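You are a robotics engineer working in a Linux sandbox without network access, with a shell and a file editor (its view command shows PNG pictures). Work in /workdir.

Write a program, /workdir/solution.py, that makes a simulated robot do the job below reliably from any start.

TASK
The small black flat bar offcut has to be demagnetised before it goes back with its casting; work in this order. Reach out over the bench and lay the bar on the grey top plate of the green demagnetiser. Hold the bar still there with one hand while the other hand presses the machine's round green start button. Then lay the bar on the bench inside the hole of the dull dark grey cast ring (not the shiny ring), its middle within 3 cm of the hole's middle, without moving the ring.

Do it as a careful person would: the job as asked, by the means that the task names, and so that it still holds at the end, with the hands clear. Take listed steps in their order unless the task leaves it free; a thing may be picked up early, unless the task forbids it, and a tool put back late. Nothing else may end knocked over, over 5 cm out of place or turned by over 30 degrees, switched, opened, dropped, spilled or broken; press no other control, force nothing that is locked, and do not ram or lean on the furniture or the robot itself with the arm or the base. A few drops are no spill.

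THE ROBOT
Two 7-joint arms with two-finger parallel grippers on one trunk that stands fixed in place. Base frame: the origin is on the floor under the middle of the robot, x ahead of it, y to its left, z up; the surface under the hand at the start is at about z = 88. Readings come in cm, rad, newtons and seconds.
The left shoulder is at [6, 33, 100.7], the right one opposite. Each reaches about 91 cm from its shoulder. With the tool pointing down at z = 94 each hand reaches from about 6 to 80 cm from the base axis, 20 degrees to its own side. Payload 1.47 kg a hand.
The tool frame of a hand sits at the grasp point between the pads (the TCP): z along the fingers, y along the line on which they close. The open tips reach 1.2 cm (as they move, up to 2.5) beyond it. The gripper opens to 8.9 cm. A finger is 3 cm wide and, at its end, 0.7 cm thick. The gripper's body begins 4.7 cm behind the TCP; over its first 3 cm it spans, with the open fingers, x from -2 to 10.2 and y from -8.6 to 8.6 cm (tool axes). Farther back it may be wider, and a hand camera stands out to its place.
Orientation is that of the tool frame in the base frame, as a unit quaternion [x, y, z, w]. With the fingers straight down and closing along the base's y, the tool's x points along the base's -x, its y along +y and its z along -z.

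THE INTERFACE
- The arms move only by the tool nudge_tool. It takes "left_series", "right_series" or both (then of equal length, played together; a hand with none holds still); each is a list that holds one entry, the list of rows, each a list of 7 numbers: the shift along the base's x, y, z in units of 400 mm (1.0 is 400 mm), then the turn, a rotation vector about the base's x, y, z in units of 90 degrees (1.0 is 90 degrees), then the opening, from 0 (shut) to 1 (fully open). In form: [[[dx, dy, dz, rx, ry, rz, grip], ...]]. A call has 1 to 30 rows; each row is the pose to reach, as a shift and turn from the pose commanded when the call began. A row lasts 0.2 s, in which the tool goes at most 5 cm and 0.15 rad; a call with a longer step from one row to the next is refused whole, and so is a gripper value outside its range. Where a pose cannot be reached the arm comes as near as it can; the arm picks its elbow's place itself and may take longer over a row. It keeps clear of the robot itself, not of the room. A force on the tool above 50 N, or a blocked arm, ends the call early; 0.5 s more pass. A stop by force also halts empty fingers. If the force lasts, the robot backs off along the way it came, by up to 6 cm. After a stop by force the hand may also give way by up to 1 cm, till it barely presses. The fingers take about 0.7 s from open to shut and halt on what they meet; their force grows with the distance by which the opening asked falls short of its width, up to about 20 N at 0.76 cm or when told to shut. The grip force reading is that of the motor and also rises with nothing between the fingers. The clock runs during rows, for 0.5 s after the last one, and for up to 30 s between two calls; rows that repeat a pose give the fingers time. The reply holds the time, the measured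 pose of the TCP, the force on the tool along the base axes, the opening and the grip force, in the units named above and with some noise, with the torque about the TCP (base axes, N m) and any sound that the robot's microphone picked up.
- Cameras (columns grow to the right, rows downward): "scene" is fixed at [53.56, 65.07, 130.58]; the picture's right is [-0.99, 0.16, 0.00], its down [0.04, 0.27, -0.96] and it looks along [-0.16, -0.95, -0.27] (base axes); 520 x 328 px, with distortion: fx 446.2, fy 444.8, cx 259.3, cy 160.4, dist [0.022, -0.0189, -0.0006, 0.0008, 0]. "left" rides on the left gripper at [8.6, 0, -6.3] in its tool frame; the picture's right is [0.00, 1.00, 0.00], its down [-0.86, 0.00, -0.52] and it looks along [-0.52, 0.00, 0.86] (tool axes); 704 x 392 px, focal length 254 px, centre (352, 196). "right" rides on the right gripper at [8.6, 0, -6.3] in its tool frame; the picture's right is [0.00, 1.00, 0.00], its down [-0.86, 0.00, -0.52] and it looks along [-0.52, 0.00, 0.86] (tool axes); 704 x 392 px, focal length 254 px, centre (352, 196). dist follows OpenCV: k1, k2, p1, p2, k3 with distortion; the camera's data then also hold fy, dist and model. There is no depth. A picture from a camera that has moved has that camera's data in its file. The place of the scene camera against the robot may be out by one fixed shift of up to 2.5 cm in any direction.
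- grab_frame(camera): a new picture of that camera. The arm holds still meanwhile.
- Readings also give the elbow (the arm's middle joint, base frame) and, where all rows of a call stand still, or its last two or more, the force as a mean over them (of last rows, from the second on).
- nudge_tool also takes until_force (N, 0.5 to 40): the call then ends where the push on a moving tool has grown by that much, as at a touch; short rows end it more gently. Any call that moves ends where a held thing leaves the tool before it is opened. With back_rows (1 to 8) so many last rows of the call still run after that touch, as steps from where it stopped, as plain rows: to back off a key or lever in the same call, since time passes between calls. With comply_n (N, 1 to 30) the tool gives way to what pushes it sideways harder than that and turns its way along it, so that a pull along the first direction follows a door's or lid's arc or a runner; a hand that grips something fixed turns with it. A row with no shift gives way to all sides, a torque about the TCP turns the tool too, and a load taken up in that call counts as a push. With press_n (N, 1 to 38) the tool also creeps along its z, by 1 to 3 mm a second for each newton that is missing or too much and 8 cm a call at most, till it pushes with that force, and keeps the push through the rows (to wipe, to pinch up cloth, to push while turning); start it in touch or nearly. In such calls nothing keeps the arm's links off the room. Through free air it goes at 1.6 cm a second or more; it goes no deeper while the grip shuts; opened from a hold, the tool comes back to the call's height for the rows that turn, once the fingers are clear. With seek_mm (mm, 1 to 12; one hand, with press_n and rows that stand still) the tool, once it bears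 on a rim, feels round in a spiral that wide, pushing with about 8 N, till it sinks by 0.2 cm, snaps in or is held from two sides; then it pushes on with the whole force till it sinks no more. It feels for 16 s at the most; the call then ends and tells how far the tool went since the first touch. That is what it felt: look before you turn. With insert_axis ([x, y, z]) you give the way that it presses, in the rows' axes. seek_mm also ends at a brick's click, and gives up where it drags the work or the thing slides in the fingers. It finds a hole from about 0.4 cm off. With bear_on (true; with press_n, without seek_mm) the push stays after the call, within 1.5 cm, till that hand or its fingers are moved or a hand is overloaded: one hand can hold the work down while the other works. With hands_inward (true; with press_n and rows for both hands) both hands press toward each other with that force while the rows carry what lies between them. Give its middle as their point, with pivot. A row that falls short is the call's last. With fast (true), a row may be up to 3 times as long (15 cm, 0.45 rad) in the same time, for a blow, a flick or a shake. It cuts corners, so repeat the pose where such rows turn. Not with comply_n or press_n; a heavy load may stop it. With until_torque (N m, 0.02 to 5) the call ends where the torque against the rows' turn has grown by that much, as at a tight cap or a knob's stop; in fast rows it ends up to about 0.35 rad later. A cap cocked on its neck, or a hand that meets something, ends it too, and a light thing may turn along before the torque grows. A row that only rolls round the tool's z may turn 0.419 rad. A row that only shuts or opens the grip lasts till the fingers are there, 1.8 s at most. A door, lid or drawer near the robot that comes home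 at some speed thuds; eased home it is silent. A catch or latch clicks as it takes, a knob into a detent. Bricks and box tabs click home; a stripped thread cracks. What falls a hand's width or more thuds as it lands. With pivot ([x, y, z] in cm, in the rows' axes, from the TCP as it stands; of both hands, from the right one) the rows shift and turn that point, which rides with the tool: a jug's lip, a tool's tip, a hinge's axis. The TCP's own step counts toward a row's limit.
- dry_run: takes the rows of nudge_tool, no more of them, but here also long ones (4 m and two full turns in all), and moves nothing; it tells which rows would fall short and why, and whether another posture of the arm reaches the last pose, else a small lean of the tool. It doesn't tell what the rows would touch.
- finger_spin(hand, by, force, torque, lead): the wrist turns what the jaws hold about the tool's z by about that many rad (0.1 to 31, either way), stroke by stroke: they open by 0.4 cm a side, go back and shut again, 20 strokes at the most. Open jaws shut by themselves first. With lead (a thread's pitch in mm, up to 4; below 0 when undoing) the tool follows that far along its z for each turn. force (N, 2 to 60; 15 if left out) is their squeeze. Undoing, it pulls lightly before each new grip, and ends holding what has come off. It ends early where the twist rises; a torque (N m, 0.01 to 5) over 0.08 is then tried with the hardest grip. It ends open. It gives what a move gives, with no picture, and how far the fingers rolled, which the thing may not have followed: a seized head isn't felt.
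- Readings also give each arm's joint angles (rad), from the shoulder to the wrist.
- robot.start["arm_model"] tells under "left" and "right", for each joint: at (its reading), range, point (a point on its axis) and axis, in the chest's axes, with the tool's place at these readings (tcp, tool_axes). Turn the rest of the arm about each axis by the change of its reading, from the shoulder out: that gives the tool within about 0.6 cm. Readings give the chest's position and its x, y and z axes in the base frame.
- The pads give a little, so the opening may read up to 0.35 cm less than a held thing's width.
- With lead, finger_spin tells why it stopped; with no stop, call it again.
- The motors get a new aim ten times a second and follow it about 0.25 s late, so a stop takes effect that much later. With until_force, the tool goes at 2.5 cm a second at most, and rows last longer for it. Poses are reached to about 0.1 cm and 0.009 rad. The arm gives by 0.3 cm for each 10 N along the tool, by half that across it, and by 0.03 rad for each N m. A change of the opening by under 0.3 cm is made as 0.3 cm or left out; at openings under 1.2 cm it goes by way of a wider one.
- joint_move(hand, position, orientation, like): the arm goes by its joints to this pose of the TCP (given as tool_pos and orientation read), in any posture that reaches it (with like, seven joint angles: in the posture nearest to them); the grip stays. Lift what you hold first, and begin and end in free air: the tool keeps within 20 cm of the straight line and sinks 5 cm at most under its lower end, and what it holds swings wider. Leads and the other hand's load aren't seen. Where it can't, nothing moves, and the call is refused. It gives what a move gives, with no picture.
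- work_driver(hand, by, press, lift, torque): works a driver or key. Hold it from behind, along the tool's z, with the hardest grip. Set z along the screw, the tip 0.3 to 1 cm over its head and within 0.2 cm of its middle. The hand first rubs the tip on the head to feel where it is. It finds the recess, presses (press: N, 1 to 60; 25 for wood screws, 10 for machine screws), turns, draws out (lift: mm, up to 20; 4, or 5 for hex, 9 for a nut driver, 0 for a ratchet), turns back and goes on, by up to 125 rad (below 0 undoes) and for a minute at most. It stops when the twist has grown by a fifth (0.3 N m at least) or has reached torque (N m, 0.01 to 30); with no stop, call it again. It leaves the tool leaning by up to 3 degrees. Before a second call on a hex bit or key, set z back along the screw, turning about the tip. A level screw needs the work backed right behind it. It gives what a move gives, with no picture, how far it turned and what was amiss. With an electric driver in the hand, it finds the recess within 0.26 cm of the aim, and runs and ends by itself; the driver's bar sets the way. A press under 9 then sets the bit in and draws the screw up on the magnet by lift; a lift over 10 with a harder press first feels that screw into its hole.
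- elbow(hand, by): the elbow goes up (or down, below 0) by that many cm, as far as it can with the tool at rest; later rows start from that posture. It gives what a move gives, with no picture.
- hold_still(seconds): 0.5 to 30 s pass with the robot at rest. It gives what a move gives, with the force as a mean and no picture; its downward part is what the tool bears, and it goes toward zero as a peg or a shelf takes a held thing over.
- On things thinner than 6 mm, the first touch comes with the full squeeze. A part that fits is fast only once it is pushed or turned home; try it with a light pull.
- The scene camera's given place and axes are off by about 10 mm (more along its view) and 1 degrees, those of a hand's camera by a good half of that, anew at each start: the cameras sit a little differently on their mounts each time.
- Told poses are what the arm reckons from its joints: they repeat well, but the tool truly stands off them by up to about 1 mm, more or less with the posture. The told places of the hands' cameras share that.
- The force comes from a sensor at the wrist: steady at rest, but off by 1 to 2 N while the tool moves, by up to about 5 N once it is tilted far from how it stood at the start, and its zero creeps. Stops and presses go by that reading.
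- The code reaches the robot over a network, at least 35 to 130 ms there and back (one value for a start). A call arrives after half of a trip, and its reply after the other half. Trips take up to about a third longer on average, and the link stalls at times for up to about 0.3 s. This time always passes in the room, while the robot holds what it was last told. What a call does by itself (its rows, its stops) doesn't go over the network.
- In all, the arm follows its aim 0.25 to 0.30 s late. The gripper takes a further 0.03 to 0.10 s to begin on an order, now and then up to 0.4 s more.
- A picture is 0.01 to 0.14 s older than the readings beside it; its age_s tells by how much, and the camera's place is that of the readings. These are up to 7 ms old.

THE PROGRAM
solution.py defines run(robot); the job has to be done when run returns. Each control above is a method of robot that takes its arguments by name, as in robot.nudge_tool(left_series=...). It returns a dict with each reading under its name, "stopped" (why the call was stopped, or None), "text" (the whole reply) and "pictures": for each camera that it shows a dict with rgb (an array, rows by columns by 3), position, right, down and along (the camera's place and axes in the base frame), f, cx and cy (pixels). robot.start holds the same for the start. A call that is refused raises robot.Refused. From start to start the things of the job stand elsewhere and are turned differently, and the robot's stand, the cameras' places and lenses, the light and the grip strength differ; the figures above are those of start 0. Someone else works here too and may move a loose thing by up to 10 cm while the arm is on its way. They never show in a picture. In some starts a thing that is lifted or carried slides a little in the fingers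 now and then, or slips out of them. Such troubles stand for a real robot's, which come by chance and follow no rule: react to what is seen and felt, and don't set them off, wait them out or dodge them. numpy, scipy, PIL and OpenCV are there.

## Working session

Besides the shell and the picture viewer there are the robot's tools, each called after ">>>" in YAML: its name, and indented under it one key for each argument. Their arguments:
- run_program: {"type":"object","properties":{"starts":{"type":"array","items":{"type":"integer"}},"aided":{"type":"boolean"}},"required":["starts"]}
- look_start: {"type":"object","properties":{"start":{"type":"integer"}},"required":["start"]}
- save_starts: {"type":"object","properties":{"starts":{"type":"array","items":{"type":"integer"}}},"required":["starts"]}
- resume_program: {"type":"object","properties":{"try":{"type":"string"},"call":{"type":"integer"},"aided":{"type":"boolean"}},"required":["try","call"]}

Start 0 reads:
clock: 0.0
left_tool_pos: [39.18, 0.19, 116.3]
left_orientation: [0.0, 1.0, 0.0, 0.0]
left_ft_force: [0.0, 0.0, 0.0]
left_torque: [0.0, 0.0, 0.0]
left_grip_width: 8.89
left_grasp_force: 0.1
left_joint angles: [0.681, 0.016, 0.101, 1.457, -0.002, 1.669, -2.36]
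left_elbow: [10.1, 29.01, 129.91]
right_tool_pos: [28.57, -26.74, 123.04]
right_orientation: [-0.001, 1.0, -0.001, -0.001]
right_ft_force: [0.0, 0.0, 0.0]
right_torque: [0.0, 0.0, 0.0]
right_grip_width: 8.89
right_grasp_force: 0.1
right_joint angles: [1.218, -0.752, -0.401, 1.784, -0.305, 2.051, -2.37]
right_elbow: [2.22, -49.2, 125.41]
chest position: [-0.01, 0.01, 100.71]
chest axes: [[1.0, 0.0, 0.0], [0.0, 1.0, 0.0], [0.0, 0.0, 1.0]]
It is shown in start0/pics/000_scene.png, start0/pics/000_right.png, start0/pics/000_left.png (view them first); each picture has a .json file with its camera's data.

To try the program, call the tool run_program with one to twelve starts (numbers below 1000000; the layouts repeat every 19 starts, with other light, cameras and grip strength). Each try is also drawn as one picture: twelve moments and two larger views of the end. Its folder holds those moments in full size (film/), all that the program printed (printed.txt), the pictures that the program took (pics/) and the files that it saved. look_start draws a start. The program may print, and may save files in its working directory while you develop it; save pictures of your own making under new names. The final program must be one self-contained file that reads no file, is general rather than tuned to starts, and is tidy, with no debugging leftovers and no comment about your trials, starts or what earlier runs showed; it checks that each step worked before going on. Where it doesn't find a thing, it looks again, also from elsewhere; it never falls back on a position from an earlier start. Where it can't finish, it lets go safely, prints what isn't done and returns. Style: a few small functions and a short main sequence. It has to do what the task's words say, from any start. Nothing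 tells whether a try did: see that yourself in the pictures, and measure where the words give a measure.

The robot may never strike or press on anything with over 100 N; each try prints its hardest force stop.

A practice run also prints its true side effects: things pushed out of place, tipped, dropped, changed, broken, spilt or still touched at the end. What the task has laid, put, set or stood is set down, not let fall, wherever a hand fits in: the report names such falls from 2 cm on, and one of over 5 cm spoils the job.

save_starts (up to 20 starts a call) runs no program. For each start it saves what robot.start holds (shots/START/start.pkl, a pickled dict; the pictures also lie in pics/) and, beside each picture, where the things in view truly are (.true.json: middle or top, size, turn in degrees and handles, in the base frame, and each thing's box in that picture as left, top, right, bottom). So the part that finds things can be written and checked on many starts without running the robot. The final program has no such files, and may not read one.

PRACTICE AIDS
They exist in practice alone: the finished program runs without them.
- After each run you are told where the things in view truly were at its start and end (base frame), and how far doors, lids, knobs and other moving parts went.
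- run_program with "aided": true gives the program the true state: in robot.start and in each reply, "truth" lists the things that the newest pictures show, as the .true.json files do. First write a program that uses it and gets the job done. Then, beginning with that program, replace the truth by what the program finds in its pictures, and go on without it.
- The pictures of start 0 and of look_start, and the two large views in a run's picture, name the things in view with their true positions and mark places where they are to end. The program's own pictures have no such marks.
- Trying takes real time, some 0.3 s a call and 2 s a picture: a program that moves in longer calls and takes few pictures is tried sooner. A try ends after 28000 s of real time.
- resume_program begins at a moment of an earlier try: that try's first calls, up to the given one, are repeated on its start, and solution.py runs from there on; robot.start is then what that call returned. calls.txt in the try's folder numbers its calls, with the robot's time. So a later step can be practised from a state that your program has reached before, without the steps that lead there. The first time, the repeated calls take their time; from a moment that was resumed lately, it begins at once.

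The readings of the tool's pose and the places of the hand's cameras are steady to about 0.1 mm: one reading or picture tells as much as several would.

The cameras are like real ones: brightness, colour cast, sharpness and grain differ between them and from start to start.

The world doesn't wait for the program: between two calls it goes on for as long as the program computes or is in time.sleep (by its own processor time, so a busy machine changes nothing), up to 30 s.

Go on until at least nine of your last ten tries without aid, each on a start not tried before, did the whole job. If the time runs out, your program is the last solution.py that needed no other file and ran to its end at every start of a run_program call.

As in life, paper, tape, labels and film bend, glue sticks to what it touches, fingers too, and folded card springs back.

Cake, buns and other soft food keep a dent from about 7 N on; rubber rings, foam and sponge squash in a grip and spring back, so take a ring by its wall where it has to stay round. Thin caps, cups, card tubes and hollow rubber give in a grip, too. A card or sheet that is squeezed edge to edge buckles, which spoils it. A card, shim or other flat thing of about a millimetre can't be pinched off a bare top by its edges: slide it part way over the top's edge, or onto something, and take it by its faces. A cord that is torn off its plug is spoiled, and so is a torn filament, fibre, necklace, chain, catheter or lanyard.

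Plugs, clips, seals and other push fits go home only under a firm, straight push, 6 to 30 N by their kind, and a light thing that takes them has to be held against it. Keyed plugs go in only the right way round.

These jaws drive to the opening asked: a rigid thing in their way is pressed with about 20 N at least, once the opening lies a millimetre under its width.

```bash
cd /workdir; ls -laR . | head -50; cat start0/pics/*.json; nproc; python3 -c "import cv2, scipy, numpy; print(cv2.__version__, scipy.__version__, numpy.__version__)"
```

```text
.:
total 16
drwxr-xr-x  4 agent agent 4096 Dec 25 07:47 .
drwxr-xr-x 22 root  root  4096 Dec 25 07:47 ..
drwxr-xr-x  2 agent agent 4096 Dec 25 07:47 pics
drwxr-xr-x  3 agent agent 4096 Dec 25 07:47 start0

./pics:
total 8
drwxr-xr-x 2 agent agent 4096 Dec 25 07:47 .
drwxr-xr-x 4 agent agent 4096 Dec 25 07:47 ..

./start0:
total 12
drwxr-xr-x 3 agent agent 4096 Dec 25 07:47 .
drwxr-xr-x 4 agent agent 4096 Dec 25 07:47 ..
drwxr-xr-x 2 agent agent 4096 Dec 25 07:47 pics

./start0/pics:
total 1080
drwxr-xr-x 2 agent agent   4096 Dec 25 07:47 .
drwxr-xr-x 3 agent agent   4096 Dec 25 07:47 ..
-rw-r--r-- 1 agent agent    190 Jan  1  1970 000_left.json
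-rw-r--r-- 1 agent agent 418776 Jan  1  1970 000_left.png
-rw-r--r-- 1 agent agent    193 Jan  1  1970 000_right.json
-rw-r--r-- 1 agent agent 389311 Jan  1  1970 000_right.png
-rw-r--r-- 1 agent agent    272 Jan  1  1970 000_scene.json
-rw-r--r-- 1 agent agent 268739 Jan  1  1970 000_scene.png
{"position": [30.54, 0.26, 122.55], "right": [0.0, 1.0, -0.0003], "down": [0.8558, 0.0001, 0.5174], "along": [0.5174, -0.0003, -0.8558], "f": 254.4, "cx": 352.0, "cy": 196.0, "age_s": 0.052}{"position": [19.9, -26.72, 129.42], "right": [-0.0009, 1.0, -0.0008], "down": [0.857, 0.0013, 0.5154], "along": [0.5154, -0.0003, -0.857], "f": 254.4, "cx": 352.0, "cy": 196.0, "age_s": 0.038}{"position": [53.56, 65.07, 130.58], "right": [-0.9868, 0.162, 0.0], "down": [0.0442, 0.2693, -0.962], "along": [-0.1559, -0.9493, -0.2729], "f": 446.2, "cx": 259.3, "cy": 160.4, "fy": 444.8, "dist": [0.022, -0.0189, -0.0006, 0.0008, 0], "model": "radial", "age_s": 0.041}2
4.12.0 1.16.1 2.3.5
```

View /workdir/start0/pics/000_scene.png

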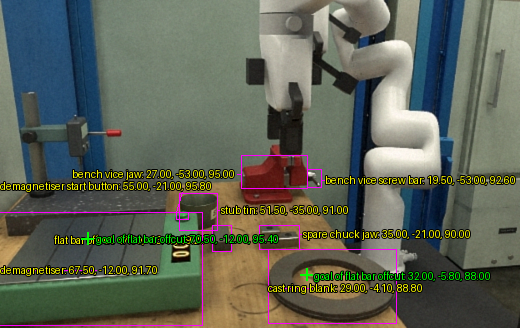

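View /workdir/start0/pics/000_left.png

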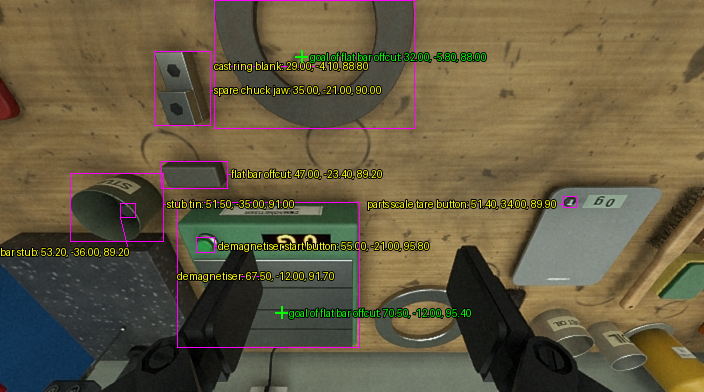

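View /workdir/start0/pics/000_right.png

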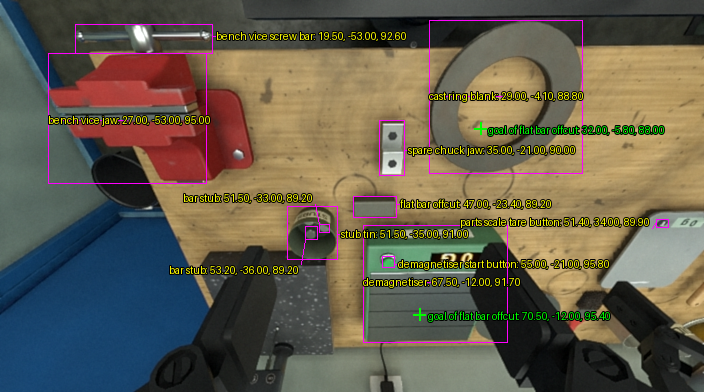

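>>> save_starts:
  starts: [0,1,2,3,4,5,6,7,8,9,10,11,12,13,14,15,16,17,18]

```text
shots/0: start.pkl, pics/000_scene.true.json, pics/000_right.true.json, pics/000_left.true.json
shots/1: start.pkl, pics/000_scene.true.json, pics/000_right.true.json, pics/000_left.true.json
shots/2: start.pkl, pics/000_scene.true.json, pics/000_right.true.json, pics/000_left.true.json
shots/3: start.pkl, pics/000_scene.true.json, pics/000_right.true.json, pics/000_left.true.json
shots/4: start.pkl, pics/000_scene.true.json, pics/000_right.true.json, pics/000_left.true.json
shots/5: start.pkl, pics/000_scene.true.json, pics/000_right.true.json, pics/000_left.true.json
shots/6: start.pkl, pics/000_scene.true.json, pics/000_right.true.json, pics/000_left.true.json
shots/7: start.pkl, pics/000_scene.true.json, pics/000_right.true.json, pics/000_left.true.json
shots/8: start.pkl, pics/000_scene.true.json, pics/000_right.true.json, pics/000_left.true.json
shots/9: start.pkl, pics/000_scene.true.json, pics/000_right.true.json, pics/000_left.true.json
shots/10: start.pkl, pics/000_scene.true.json, pics/000_right.true.json, pics/000_left.true.json
shots/11: start.pkl, pics/000_scene.true.json, pics/000_right.true.json, pics/000_left.true.json
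shots/12: start.pkl, pics/000_scene.true.json, pics/000_right.true.json, pics/000_left.true.json
shots/13: start.pkl, pics/000_scene.true.json, pics/000_right.true.json, pics/000_left.true.json
shots/14: start.pkl, pics/000_scene.true.json, pics/000_right.true.json, pics/000_left.true.json
shots/15: start.pkl, pics/000_scene.true.json, pics/000_right.true.json, pics/000_left.true.json
shots/16: start.pkl, pics/000_scene.true.json, pics/000_right.true.json, pics/000_left.true.json
shots/17: start.pkl, pics/000_scene.true.json, pics/000_right.true.json, pics/000_left.true.json
shots/18: start.pkl, pics/000_scene.true.json, pics/000_right.true.json, pics/000_left.true.json
```

```bash
cd /workdir; ls shots/0 shots/0/pics; cat shots/0/pics/000_right.true.json; echo; python3 -c "
import pickle
d=pickle.load(open('shots/0/start.pkl','rb'))
for k,v in d.items():
    if k=='pictures':
        for c,p in v.items(): print(c,{a:(b if a!='rgb' else b.shape) for a,b in p.items()})
    else: print(k,':',v)
"
```

```text
shots/0:
pics
start.pkl

shots/0/pics:
000_left.json
000_left.png
000_left.true.json
000_right.json
000_right.png
000_right.true.json
000_scene.json
000_scene.png
000_scene.true.json
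{"time_s": 0.0, "things": [{"name": "flat bar offcut", "centre": [47.0, -23.4, 89.2], "size": [8.0, 3.5, 2.5], "yaw": 90.0, "tilt": 0, "foot_top_z": [88.0, 90.5], "box": [353, 196, 396, 217]}, {"name": "demagnetiser plate", "top": [70.5, -12.0, 95.4], "size": [23.6, 23.6], "yaw": 90.0}, {"name": "demagnetiser start button", "centre": [55.0, -21.0, 95.8], "handles": [[55.0, -21.0, 96.4]], "moves": "slides", "axis": [0.0, 0.0, -1.0], "now": -0.0, "shut_open": [0.0, 0.5], "box": [382, 256, 394, 267]}, {"name": "checking bench top", "top": [60.0, 25.0, 88.0], "size": [172.0, 72.0], "yaw": 90.0}, {"name": "cast ring blank", "centre": [29.0, -4.1, 88.8], "size": [22.0, 22.0, 1.6], "yaw": 90.0, "tilt": 0, "foot_top_z": [88.0, 89.6], "handles": [[20.0, -4.1, 88.8], [29.0, 4.8, 88.8], [37.9, -4.1, 88.8]], "box": [429, 20, 582, 173]}, {"name": "spare chuck jaw", "centre": [35.0, -21.0, 90.0], "size": [3.4, 8.0, 4.0], "yaw": 90.0, "tilt": 0, "foot_top_z": [88.0, 92.0], "box": [379, 120, 404, 175]}, {"name": "bench vice jaw", "centre": [27.0, -53.0, 95.0], "moves": "slides", "axis": [-1.0, 0.0, 0.0], "now": -0.0, "shut_open": [0.0, 8.0], "box": [48, 53, 206, 183]}, {"name": "demagnetiser", "centre": [67.5, -12.0, 91.7], "size": [26.0, 31.0, 7.4], "yaw": 90.0, "tilt": 0, "foot_top_z": [88.0, 95.4], "box": [363, 225, 507, 342]}, {"name": "stub tin", "centre": [51.5, -35.0, 91.0], "size": [9.0, 8.8, 6.0], "yaw": 90.0, "tilt": 0, "foot_top_z": [88.0, 94.0], "box": [287, 206, 337, 259]}, {"name": "bench vice screw bar", "centre": [19.5, -53.0, 92.6], "handles": [[19.3, -53.0, 92.6]], "moves": "turns", "axis": [-1.0, 0.0, 0.0], "pivot": [21.1, -53.0, 92.6], "now": -0.0, "shut_open": [0.0, 200.0], "box": [75, 24, 212, 53]}, {"name": "bar stub", "centre": [51.5, -33.0, 89.2], "size": [2.2,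 2.1, 1.6], "yaw": 90.0, "tilt": 0, "foot_top_z": [88.4, 90.0], "box": [319, 224, 329, 232]}, {"name": "bar stub", "centre": [53.2, -36.0, 89.2], "size": [2.2, 2.1, 1.6], "yaw": 90.0, "tilt": 0, "foot_top_z": [88.4, 90.0], "box": [305, 226, 317, 239]}, {"name": "parts scale tare button", "centre": [51.4, 34.0, 89.9], "handles": [[51.4, 34.0, 90.1]], "moves": "slides", "axis": [0.0, 0.0, -1.0], "now": -0.0, "shut_open": [0.0, 0.2], "box": [656, 219, 668, 227]}]}
stopped : None
text : clock: 0.0
left_tool_pos: [39.18, 0.19, 116.3]
left_orientation: [0.0, 1.0, 0.0, 0.0]
left_ft_force: [0.0, 0.0, 0.0]
left_torque: [0.0, 0.0, 0.0]
left_grip_width: 8.89
left_grasp_force: 0.1
left_joint angles: [0.681, 0.016, 0.101, 1.457, -0.002, 1.669, -2.36]
left_elbow: [10.1, 29.01, 129.91]
right_tool_pos: [28.57, -26.74, 123.04]
right_orientation: [-0.001, 1.0, -0.001, -0.001]
right_ft_force: [0.0, 0.0, 0.0]
right_torque: [0.0, 0.0, 0.0]
right_grip_width: 8.89
right_grasp_force: 0.1
right_joint angles: [1.218, -0.752, -0.401, 1.784, -0.305, 2.051, -2.37]
right_elbow: [2.22, -49.2, 125.41]
chest position: [-0.01, 0.01, 100.71]
chest axes: [[1.0, 0.0, 0.0], [0.0, 1.0, 0.0], [0.0, 0.0, 1.0]]
clock : 0.0
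left_tool_pos : [39.18, 0.19, 116.3]
left_orientation : [0.0, 1.0, 0.0, 0.0]
left_ft_force : [0.0, 0.0, 0.0]
left_torque : [0.0, 0.0, 0.0]
left_grip_width : 8.89
left_grasp_force : 0.1
left_joint angles : [0.681, 0.016, 0.101, 1.457, -0.002, 1.669, -2.36]
left_elbow : [10.1, 29.01, 129.91]
right_tool_pos : [28.57, -26.74, 123.04]
right_orientation : [-0.001, 1.0, -0.001, -0.001]
right_ft_force : [0.0, 0.0, 0.0]
right_torque : [0.0, 0.0, 0.0]
right_grip_width : 8.89
right_grasp_force : 0.1
right_joint angles : [1.218, -0.752, -0.401, 1.784, -0.305, 2.051, -2.37]
right_elbow : [2.22, -49.2, 125.41]
chest position : [-0.01, 0.01, 100.71]
chest axes : [[1.0, 0.0, 0.0], [0.0, 1.0, 0.0], [0.0, 0.0, 1.0]]
scene {'position': array([ 53.56,  65.07, 130.58]), 'right': array([-0.9868,  0.162 ,  0.    ]), 'down': array([ 0.0442,  0.2693, -0.962 ]), 'along': array([-0.1559, -0.9493, -0.2729]), 'f': 446.2, 'cx': 259.3, 'cy': 160.4, 'fy': 444.8, 'dist': array([ 0.022 , -0.0189, -0.0006,  0.0008,  0.    ]), 'model': 'radial', 'age_s': 0.041, 'rgb': (328, 520, 3)}
right {'position': array([ 19.9 , -26.72, 129.42]), 'right': array([-9.e-04,  1.e+00, -8.e-04]), 'down': array([0.857 , 0.0013, 0.5154]), 'along': array([ 5.154e-01, -3.000e-04, -8.570e-01]), 'f': 254.4, 'cx': 352.0, 'cy': 196.0, 'age_s': 0.038, 'rgb': (392, 704, 3)}
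left {'position': array([ 30.54,   0.26, 122.55]), 'right': array([ 0.e+00,  1.e+00, -3.e-04]), 'down': array([8.558e-01, 1.000e-04, 5.174e-01]), 'along': array([ 5.174e-01, -3.000e-04, -8.558e-01]), 'f': 254.4, 'cx': 352.0, 'cy': 196.0, 'age_s': 0.052, 'rgb': (392, 704, 3)}
arm_model : {'left': {'at': [0.68033, 0.01588, 0.10071, 1.45665, -0.00175, 1.66853, -2.36038], 'range': [[-3.05433, 3.05433], [-2.02458, 2.05949], [-3.05433, 3.05433], [-0.05236, 3.15905], [-3.05433, 3.05433], [-1.65806, 3.10669], [-3.05433, 3.05433]], 'point': [[6.0, 33.0, 0.0], [6.0, 33.0, 0.0], [6.36, 32.71, 29.3], [10.09, 29.01, 29.21], [33.76, 5.56, 40.29], [33.76, 5.56, 40.29], [39.17, 0.21, 30.59]], 'axis': [[0.0, 0.0, -1.0], [0.6291, 0.7773, 0.0], [-0.0123, 0.01, -0.9999], [0.7041, 0.7101, -0.0016], [-0.7068, 0.7006, -0.0982], [0.704, 0.7102, 0.0002], [-0.0006, 0.0004, 1.0]], 'slides': [False, False, False, False, False, False, False], 'tcp': [39.18, 0.2, 15.62], 'tool_axes': [[-1.0, -0.0003, -0.0006], [-0.0003, 1.0, -0.0004], [0.0006, -0.0004, -1.0]]}, 'right': {'at': [1.21807, -0.75276, -0.40143, 1.78408, -0.30543, 2.05111, -2.36981], 'range': [[-3.05433, 3.05433], [-2.02458, 2.05949], [-3.05433, 3.05433], [-0.05236, 3.15905], [-3.05433, 3.05433], [-1.65806, 3.10669], [-3.05433, 3.05433]], 'point': [[6.0, -33.0, 0.0], [6.0, -33.0, 0.0], [-0.92, -51.8, 21.38], [2.22, -49.2, 24.69], [23.17, -32.01, 47.02], [23.17, -32.01, 47.02], [28.6, -26.71, 37.31]], 'axis': [[0.0, 0.0, 1.0], [-0.9384, 0.3455, 0.0], [-0.2362, -0.6415, 0.7298], [-0.7652, 0.5857, 0.2672], [0.6353, 0.6199, 0.4606], [-0.6985, 0.7156, 0.0002], [-0.0013, -0.0009, -1.0]], 'slides': [False, False, False, False, False, False, False], 'tcp': [28.58, -26.73, 22.33], 'tool_axes': [[-1.0, -0.0015, 0.0013], [-0.0015, 1.0, -0.0009], [-0.0013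, -0.0009, -1.0]]}}
```

```bash
cd /workdir; cat > summ.py <<'E'
import json,pickle,glob,sys
for s in map(int,sys.argv[1:]):
    T={}
    for c in ['scene','left','right']:
        for t in json.load(open(f'shots/{s}/pics/000_{c}.true.json'))['things']:
            T.setdefault(t['name'],t)
    d=pickle.load(open(f'shots/{s}/start.pkl','rb'))
    print('---',s,d['left_tool_pos'],d['right_tool_pos'],d['chest position'],d['pictures']['scene']['position'],d['pictures']['left']['f'],d['pictures']['right']['f'])
    for n,t in T.items():
        if n in('flat bar offcut','demagnetiser','demagnetiser plate','demagnetiser start button','cast ring blank','checking bench top','spare chuck jaw','stub tin') or 'ring' in n:
            print('   ',n,t.get('centre',t.get('top')),t.get('size'),t.get('yaw'))
    print('     others',[n for n in T])
E
python3 summ.py $(seq 0 18)
```

```text
--- 0 [39.18, 0.19, 116.3] [28.57, -26.74, 123.04] [-0.01, 0.01, 100.71] [ 53.56  65.07 130.58] 254.4 254.4
    flat bar offcut [47.0, -23.4, 89.2] [8.0, 3.5, 2.5] 90.0
    demagnetiser plate [70.5, -12.0, 95.4] [23.6, 23.6] 90.0
    demagnetiser start button [55.0, -21.0, 95.8] None None
    checking bench top [60.0, 25.0, 88.0] [172.0, 72.0] 90.0
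    cast ring blank [29.0, -4.1, 88.8] [22.0, 22.0, 1.6] 90.0
    spare chuck jaw [35.0, -21.0, 90.0] [3.4, 8.0, 4.0] 90.0
    demagnetiser [67.5, -12.0, 91.7] [26.0, 31.0, 7.4] 90.0
    stub tin [51.5, -35.0, 91.0] [9.0, 8.8, 6.0] 90.0
     others ['flat bar offcut', 'demagnetiser plate', 'demagnetiser start button', 'checking bench top', 'cast ring blank', 'spare chuck jaw', 'bench vice jaw', 'demagnetiser', 'stub tin', 'bench vice screw bar', 'bar stub', 'parts scale tare button']
--- 1 [37.1, 12.59, 118.11] [33.48, -20.25, 115.01] [0.0, -0.0, 100.7] [ 29.14 -83.9  131.8 ] 254.4 254.4
    flat bar offcut [27.2, -5.3, 89.2] [8.0, 3.5, 2.5] 90.0
    demagnetiser plate [65.5, -12.0, 95.4] [23.6, 23.6] 90.0
    demagnetiser start button [50.0, -21.0, 95.8] None None
    checking bench top [55.0, 25.0, 88.0] [172.0, 72.0] 90.0
    spare chuck jaw [30.0, -21.0, 90.0] [3.4, 8.0, 4.0] 90.0
    stub tin [46.5, -35.0, 91.0] [9.0, 8.8, 6.0] 90.0
    cast ring blank [23.7, 17.2, 88.8] [22.0, 22.0, 1.6] 90.0
    demagnetiser [62.5, -12.0, 91.7] [26.0, 31.0, 7.4] 90.0
     others ['flat bar offcut', 'demagnetiser plate', 'demagnetiser start button', 'checking bench top', 'spare chuck jaw', 'bar stub', 'stub tin', 'cast ring blank', 'parts scale tare button', 'demagnetiser', 'bench vice jaw', 'parts scale']
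--- 2 [45.79, 6.53, 119.69] [33.36, -20.54, 118.02] [-0.01, -0.0, 100.7] [ 45.06 -85.67 136.79] 254.4 254.4
    flat bar offcut [26.2, -25.8, 89.2] [8.0, 3.5, 2.5] 90.0
    demagnetiser plate [65.5, -7.0, 95.4] [23.6, 23.6] 90.0
    demagnetiser start button [50.0, -16.0, 95.8] None None
    checking bench top [55.0, 30.0, 88.0] [172.0, 72.0] 90.0
    spare chuck jaw [30.0, -16.0, 90.0] [3.4, 8.0, 4.0] 90.0
    stub tin [46.5, -30.0, 91.0] [9.0, 8.8, 6.0] 90.0
    cast ring blank [33.7, 5.3, 88.8] [22.0, 22.0, 1.6] 90.0
    demagnetiser [62.5, -7.0, 91.7] [26.0, 31.0, 7.4] 90.0
     others ['flat bar offcut', 'demagnetiser plate', 'demagnetiser start button', 'checking bench top', 'spare chuck jaw', 'stub tin', 'bar stub', 'cast ring blank', 'demagnetiser', 'bench vice jaw', 'parts scale tare button']
--- 3 [33.78, 19.88, 114.6] [36.83, -13.23, 124.74] [0.01, -0.0, 100.7] [ 61.8   79.83 131.98] 254.4 254.4
    flat bar offcut [24.6, 15.7, 89.2] [8.0, 3.5, 2.5] 90.0
    demagnetiser plate [65.5, -7.0, 95.4] [23.6, 23.6] 90.0
    demagnetiser start button [50.0, -16.0, 95.8] None None
    checking bench top [55.0, 30.0, 88.0] [172.0, 72.0] 90.0
    cast ring blank [54.8, 20.7, 88.8] [22.0, 22.0, 1.6] 90.0
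    spare chuck jaw [30.0, -16.0, 90.0] [3.4, 8.0, 4.0] 90.0
    stub tin [46.5, -30.0, 91.0] [9.0, 8.8, 6.0] 90.0
    demagnetiser [62.5, -7.0, 91.7] [26.0, 31.0, 7.4] 90.0
     others ['flat bar offcut', 'demagnetiser plate', 'demagnetiser start button', 'checking bench top', 'cast ring blank', 'parts scale tare button', 'spare chuck jaw', 'stub tin', 'bar stub', 'parts scale', 'demagnetiser']
--- 4 [35.91, 15.41, 117.1] [36.29, -14.7, 118.13] [-0.0, -0.0, 100.68] [ 67.89 -72.37 142.68] 254.4 254.4
    flat bar offcut [23.0, 0.8, 89.2] [8.0, 3.5, 2.5] 90.0
    demagnetiser plate [65.5, -7.0, 95.4] [23.6, 23.6] 90.0
    demagnetiser start button [50.0, -16.0, 95.8] None None
    checking bench top [55.0, 30.0, 88.0] [172.0, 72.0] 90.0
    spare chuck jaw [30.0, -16.0, 90.0] [3.4, 8.0, 4.0] 90.0
    stub tin [46.5, -30.0, 91.0] [9.0, 8.8, 6.0] 90.0
    cast ring blank [54.3, 22.4, 88.8] [22.0, 22.0, 1.6] 90.0
    demagnetiser [62.5, -7.0, 91.7] [26.0, 31.0, 7.4] 90.0
     others ['flat bar offcut', 'demagnetiser plate', 'demagnetiser start button', 'checking bench top', 'spare chuck jaw', 'stub tin', 'bar stub', 'cast ring blank', 'parts scale tare button', 'demagnetiser', 'bench vice jaw', 'parts scale']
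--- 5 [38.23, 8.47, 117.23] [31.98, -22.61, 120.07] [-0.01, -0.0, 100.68] [  66.74 -115.49  156.52] 254.4 254.4
    flat bar offcut [26.4, -19.1, 89.2] [8.0, 3.5, 2.5] 90.0
    demagnetiser plate [70.5, -12.0, 95.4] [23.6, 23.6] 90.0
    demagnetiser start button [55.0, -21.0, 95.8] None None
    checking bench top [60.0, 25.0, 88.0] [172.0, 72.0] 90.0
    cast ring blank [32.1, 2.5, 88.8] [22.0, 22.0, 1.6] 90.0
    spare chuck jaw [35.0, -21.0, 90.0] [3.4, 8.0, 4.0] 90.0
    stub tin [51.5, -35.0, 91.0] [9.0, 8.8, 6.0] 90.0
    demagnetiser [67.5, -12.0, 91.7] [26.0, 31.0, 7.4] 90.0
     others ['flat bar offcut', 'demagnetiser plate', 'demagnetiser start button', 'checking bench top', 'cast ring blank', 'spare chuck jaw', 'stub tin', 'bar stub', 'parts scale tare button', 'bench vice jaw', 'bench vice screw bar', 'demagnetiser']
--- 6 [36.7, 13.67, 121.05] [33.81, -19.82, 118.61] [-0.02, 0.01, 100.7] [ 58.2   79.62 138.9 ] 254.4 254.4
    flat bar offcut [23.4, -8.2, 89.2] [8.0, 3.5, 2.5] 90.0
    demagnetiser plate [65.5, -7.0, 95.4] [23.6, 23.6] 90.0
    demagnetiser start button [50.0, -16.0, 95.8] None None
    checking bench top [55.0, 30.0, 88.0] [172.0, 72.0] 90.0
    spare chuck jaw [30.0, -16.0, 90.0] [3.4, 8.0, 4.0] 90.0
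    stub tin [46.5, -30.0, 91.0] [9.0, 8.8, 6.0] 90.0
    cast ring blank [55.0, 20.5, 88.8] [22.0, 22.0, 1.6] 90.0
    demagnetiser [62.5, -7.0, 91.7] [26.0, 31.0, 7.4] 90.0
     others ['flat bar offcut', 'demagnetiser plate', 'demagnetiser start button', 'checking bench top', 'spare chuck jaw', 'stub tin', 'bar stub', 'cast ring blank', 'bench vice jaw', 'parts scale tare button', 'demagnetiser', 'bench vice screw bar']
--- 7 [38.29, 8.26, 114.39] [30.26, -24.8, 121.09] [0.0, 0.0, 100.7] [ 84.63 -70.89 134.64] 254.4 254.4
    flat bar offcut [41.7, -17.8, 89.2] [8.0, 3.5, 2.5] 90.0
    demagnetiser plate [65.5, -7.0, 95.4] [23.6, 23.6] 90.0
    demagnetiser start button [50.0, -16.0, 95.8] None None
    checking bench top [55.0, 30.0, 88.0] [172.0, 72.0] 90.0
    cast ring blank [25.3, -0.6, 88.8] [22.0, 22.0, 1.6] 90.0
    spare chuck jaw [30.0, -16.0, 90.0] [3.4, 8.0, 4.0] 90.0
    stub tin [46.5, -30.0, 91.0] [9.0, 8.8, 6.0] 90.0
    demagnetiser [62.5, -7.0, 91.7] [26.0, 31.0, 7.4] 90.0
     others ['flat bar offcut', 'demagnetiser plate', 'demagnetiser start button', 'checking bench top', 'cast ring blank', 'spare chuck jaw', 'stub tin', 'bar stub', 'bench vice jaw', 'demagnetiser', 'parts scale tare button']
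--- 8 [38.0, 9.44, 116.15] [34.22, -18.99, 114.63] [-0.03, 0.0, 100.69] [ 31.13  75.58 139.38] 254.4 254.4
    flat bar offcut [24.9, 8.7, 89.2] [8.0, 3.5, 2.5] 90.0
    demagnetiser plate [65.5, -12.0, 95.4] [23.6, 23.6] 90.0
    demagnetiser start button [50.0, -21.0, 95.8] None None
    checking bench top [55.0, 25.0, 88.0] [172.0, 72.0] 90.0
    spare chuck jaw [30.0, -21.0, 90.0] [3.4, 8.0, 4.0] 90.0
    cast ring blank [39.6, 14.4, 88.8] [22.0, 22.0, 1.6] 90.0
    stub tin [46.5, -35.0, 91.0] [9.0, 8.8, 6.0] 90.0
    demagnetiser [62.5, -12.0, 91.7] [26.0, 31.0, 7.4] 90.0
     others ['flat bar offcut', 'demagnetiser plate', 'demagnetiser start button', 'checking bench top', 'spare chuck jaw', 'cast ring blank', 'bar stub', 'stub tin', 'parts scale tare button', 'demagnetiser', 'bench vice jaw', 'parts scale']
--- 9 [36.85, 13.21, 114.69] [32.68, -21.58, 124.75] [-0.02, -0.0, 100.7] [ 65.74 -74.38 137.32] 254.4 254.4
    flat bar offcut [33.0, -23.7, 89.2] [8.0, 3.5, 2.5] 90.0
    demagnetiser plate [65.5, -7.0, 95.4] [23.6, 23.6] 90.0
    demagnetiser start button [50.0, -16.0, 95.8] None None
    checking bench top [55.0, 30.0, 88.0] [172.0, 72.0] 90.0
    cast ring blank [37.7, 19.0, 88.8] [22.0, 22.0, 1.6] 90.0
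    spare chuck jaw [30.0, -16.0, 90.0] [3.4, 8.0, 4.0] 90.0
    stub tin [46.5, -30.0, 91.0] [9.0, 8.8, 6.0] 90.0
    demagnetiser [62.5, -7.0, 91.7] [26.0, 31.0, 7.4] 90.0
     others ['flat bar offcut', 'demagnetiser plate', 'demagnetiser start button', 'checking bench top', 'cast ring blank', 'spare chuck jaw', 'parts scale tare button', 'stub tin', 'bar stub', 'demagnetiser', 'bench vice jaw', 'parts scale']
--- 10 [37.67, 10.81, 117.91] [33.06, -20.93, 124.62] [0.0, -0.0, 100.69] [ 26.8  -84.49 121.25] 254.4 254.4
    flat bar offcut [46.8, -9.5, 89.2] [8.0, 3.5, 2.5] 90.0
    demagnetiser plate [70.5, -7.0, 95.4] [23.6, 23.6] 90.0
    demagnetiser start button [55.0, -16.0, 95.8] None None
    checking bench top [60.0, 30.0, 88.0] [172.0, 72.0] 90.0
    cast ring blank [29.3, 0.2, 88.8] [22.0, 22.0, 1.6] 90.0
    spare chuck jaw [35.0, -16.0, 90.0] [3.4, 8.0, 4.0] 90.0
    stub tin [51.5, -30.0, 91.0] [9.0, 8.8, 6.0] 90.0
    demagnetiser [67.5, -7.0, 91.7] [26.0, 31.0, 7.4] 90.0
     others ['flat bar offcut', 'demagnetiser plate', 'demagnetiser start button', 'checking bench top', 'cast ring blank', 'spare chuck jaw', 'stub tin', 'bar stub', 'bench vice jaw', 'parts scale tare button', 'demagnetiser', 'bench vice screw bar']
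--- 11 [35.32, 16.83, 121.39] [35.2, -17.2, 115.34] [-0.0, 0.02, 100.71] [ 79.23  76.   128.11] 254.4 254.4
    flat bar offcut [21.2, 3.3, 89.2] [8.0, 3.5, 2.5] 90.0
    demagnetiser plate [65.5, -7.0, 95.4] [23.6, 23.6] 90.0
    demagnetiser start button [50.0, -16.0, 95.8] None None
    checking bench top [55.0, 30.0, 88.0] [172.0, 72.0] 90.0
    spare chuck jaw [30.0, -16.0, 90.0] [3.4, 8.0, 4.0] 90.0
    stub tin [46.5, -30.0, 91.0] [9.0, 8.8, 6.0] 90.0
    cast ring blank [44.5, 22.3, 88.8] [22.0, 22.0, 1.6] 90.0
    demagnetiser [62.5, -7.0, 91.7] [26.0, 31.0, 7.4] 90.0
     others ['flat bar offcut', 'demagnetiser plate', 'demagnetiser start button', 'checking bench top', 'spare chuck jaw', 'stub tin', 'bar stub', 'cast ring blank', 'demagnetiser', 'bench vice jaw', 'parts scale tare button', 'bench vice screw bar', 'gauge power key']
--- 12 [37.89, 9.84, 117.18] [33.1, -20.9, 118.25] [-0.0, -0.01, 100.7] [ 77.1   69.03 121.45] 254.4 254.4
    flat bar offcut [36.6, -24.7, 89.2] [8.0, 3.5, 2.5] 90.0
    demagnetiser plate [65.5, -7.0, 95.4] [23.6, 23.6] 90.0
    demagnetiser start button [50.0, -16.0, 95.8] None None
    checking bench top [55.0, 30.0, 88.0] [172.0, 72.0] 90.0
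    spare chuck jaw [30.0, -16.0, 90.0] [3.4, 8.0, 4.0] 90.0
    cast ring blank [46.1, 20.5, 88.8] [22.0, 22.0, 1.6] 90.0
    stub tin [46.5, -30.0, 91.0] [9.0, 8.8, 6.0] 90.0
    demagnetiser [62.5, -7.0, 91.7] [26.0, 31.0, 7.4] 90.0
     others ['flat bar offcut', 'demagnetiser plate', 'demagnetiser start button', 'checking bench top', 'spare chuck jaw', 'cast ring blank', 'stub tin', 'bar stub', 'bench vice jaw', 'demagnetiser', 'parts scale tare button', 'bench vice screw bar']
--- 13 [38.48, 7.31, 121.92] [33.46, -20.34, 114.47] [0.03, -0.01, 100.7] [ 25.95  67.56 141.14] 254.4 254.4
    flat bar offcut [43.7, -24.9, 89.2] [8.0, 3.5, 2.5] 90.0
    demagnetiser plate [70.5, -12.0, 95.4] [23.6, 23.6] 90.0
    demagnetiser start button [55.0, -21.0, 95.8] None None
    checking bench top [60.0, 25.0, 88.0] [172.0, 72.0] 90.0
    spare chuck jaw [35.0, -21.0, 90.0] [3.4, 8.0, 4.0] 90.0
    stub tin [51.5, -35.0, 91.0] [9.0, 8.8, 6.0] 90.0
    cast ring blank [30.2, 9.6, 88.8] [22.0, 22.0, 1.6] 90.0
    demagnetiser [67.5, -12.0, 91.7] [26.0, 31.0, 7.4] 90.0
     others ['flat bar offcut', 'demagnetiser plate', 'demagnetiser start button', 'checking bench top', 'spare chuck jaw', 'stub tin', 'cast ring blank', 'bar stub', 'bench vice jaw', 'bench vice screw bar', 'demagnetiser', 'parts scale tare button']
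--- 14 [31.45, 6.02, 125.31] [33.68, -19.97, 119.13] [0.0, -0.01, 100.71] [ 68.29  79.82 125.53] 254.4 254.4
    flat bar offcut [39.7, -6.7, 89.2] [8.0, 3.5, 2.5] 90.0
    demagnetiser plate [65.5, -12.0, 95.4] [23.6, 23.6] 90.0
    demagnetiser start button [50.0, -21.0, 95.8] None None
    checking bench top [55.0, 25.0, 88.0] [172.0, 72.0] 90.0
    spare chuck jaw [30.0, -21.0, 90.0] [3.4, 8.0, 4.0] 90.0
    stub tin [46.5, -35.0, 91.0] [9.0, 8.8, 6.0] 90.0
    cast ring blank [24.7, 20.7, 88.8] [22.0, 22.0, 1.6] 90.0
    demagnetiser [62.5, -12.0, 91.7] [26.0, 31.0, 7.4] 90.0
     others ['flat bar offcut', 'demagnetiser plate', 'demagnetiser start button', 'checking bench top', 'spare chuck jaw', 'stub tin', 'bar stub', 'cast ring blank', 'demagnetiser', 'bench vice jaw']
--- 15 [31.86, 3.18, 121.04] [28.0, -27.41, 120.24] [0.01, 0.01, 100.69] [ 24.15  63.27 125.94] 254.4 254.4
    flat bar offcut [43.6, -21.2, 89.2] [8.0, 3.5, 2.5] 90.0
    demagnetiser plate [65.5, -12.0, 95.4] [23.6, 23.6] 90.0
    demagnetiser start button [50.0, -21.0, 95.8] None None
    checking bench top [55.0, 25.0, 88.0] [172.0, 72.0] 90.0
    spare chuck jaw [30.0, -21.0, 90.0] [3.4, 8.0, 4.0] 90.0
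    cast ring blank [28.6, -6.9, 88.8] [22.0, 22.0, 1.6] 90.0
    stub tin [46.5, -35.0, 91.0] [9.0, 8.8, 6.0] 90.0
     others ['flat bar offcut', 'demagnetiser plate', 'demagnetiser start button', 'checking bench top', 'spare chuck jaw', 'cast ring blank', 'stub tin', 'bar stub', 'bench vice jaw', 'bench vice screw bar']
--- 16 [33.54, 20.28, 118.04] [37.16, -12.37, 124.48] [-0.01, -0.0, 100.71] [ 62.51 -74.98 143.29] 254.4 254.4
    flat bar offcut [21.2, 13.6, 89.2] [8.0, 3.5, 2.5] 90.0
    demagnetiser plate [65.5, -7.0, 95.4] [23.6, 23.6] 90.0
    demagnetiser start button [50.0, -16.0, 95.8] None None
    checking bench top [55.0, 30.0, 88.0] [172.0, 72.0] 90.0
    cast ring blank [48.7, 22.9, 88.8] [22.0, 22.0, 1.6] 90.0
    spare chuck jaw [30.0, -16.0, 90.0] [3.4, 8.0, 4.0] 90.0
    stub tin [46.5, -30.0, 91.0] [9.0, 8.8, 6.0] 90.0
    demagnetiser [62.5, -7.0, 91.7] [26.0, 31.0, 7.4] 90.0
     others ['flat bar offcut', 'demagnetiser plate', 'demagnetiser start button', 'checking bench top', 'cast ring blank', 'spare chuck jaw', 'parts scale tare button', 'stub tin', 'bar stub', 'demagnetiser', 'parts scale']
--- 17 [36.48, 14.32, 123.91] [33.94, -19.54, 119.46] [0.01, 0.0, 100.71] [ 76.23  77.61 135.66] 254.4 254.4
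    flat bar offcut [27.8, -5.1, 89.2] [8.0, 3.5, 2.5] 90.0
    demagnetiser plate [70.5, -7.0, 95.4] [23.6, 23.6] 90.0
    demagnetiser start button [55.0, -16.0, 95.8] None None
    checking bench top [60.0, 30.0, 88.0] [172.0, 72.0] 90.0
    spare chuck jaw [35.0, -16.0, 90.0] [3.4, 8.0, 4.0] 90.0
    stub tin [51.5, -30.0, 91.0] [9.0, 8.8, 6.0] 90.0
    cast ring blank [56.0, 22.6, 88.8] [22.0, 22.0, 1.6] 90.0
     others ['flat bar offcut', 'demagnetiser plate', 'demagnetiser start button', 'checking bench top', 'spare chuck jaw', 'stub tin', 'bar stub', 'bench vice jaw', 'cast ring blank', 'bench vice screw bar', 'parts scale tare button']
--- 18 [37.31, 11.83, 120.16] [33.61, -20.07, 120.45] [0.0, 0.01, 100.71] [ 76.39 -74.77 134.5 ] 254.4 254.4
    flat bar offcut [28.3, -13.6, 89.2] [8.0, 3.5, 2.5] 90.0
    demagnetiser plate [65.5, -12.0, 95.4] [23.6, 23.6] 90.0
    demagnetiser start button [50.0, -21.0, 95.8] None None
    checking bench top [55.0, 25.0, 88.0] [172.0, 72.0] 90.0
    spare chuck jaw [30.0, -21.0, 90.0] [3.4, 8.0, 4.0] 90.0
    cast ring blank [49.6, 16.4, 88.8] [22.0, 22.0, 1.6] 90.0
    stub tin [46.5, -35.0, 91.0] [9.0, 8.8, 6.0] 90.0
    demagnetiser [62.5, -12.0, 91.7] [26.0, 31.0, 7.4] 90.0
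     others ['flat bar offcut', 'demagnetiser plate', 'demagnetiser start button', 'checking bench top', 'spare chuck jaw', 'cast ring blank', 'stub tin', 'bar stub', 'parts scale tare button', 'demagnetiser', 'bench vice jaw']
```

```bash
cd /workdir; cat > mont.py <<'E'
import pickle,sys,numpy as np,cv2
out=sys.argv[1]; ss=list(map(int,sys.argv[2:]))
rows=[]
for s in ss:
    d=pickle.load(open(f'shots/{s}/start.pkl','rb'))['pictures']
    sc=np.zeros((392,520,3),np.uint8); im=d['scene']['rgb']; h,w=im.shape[:2]; im=cv2.resize(im,(520,int(h*520/w)))[:392]; sc[:im.shape[0]]=im
    r=np.hstack([d['right']['rgb'],d['left']['rgb'],sc]).copy()
    cv2.putText(r,str(s),(5,25),0,1,(255,255,0),2)
    rows.append(r)
cv2.imwrite(out,np.vstack(rows)[...,::-1])
E
mkdir -p v; python3 mont.py v/m0.png 0 1 2 3; python3 mont.py v/m1.png 4 5 6 7; python3 mont.py v/m2.png 8 9 10 11; python3 mont.py v/m3.png 12 13 14 15; python3 mont.py v/m4.png 16 17 18
```

```text
(no output)
```

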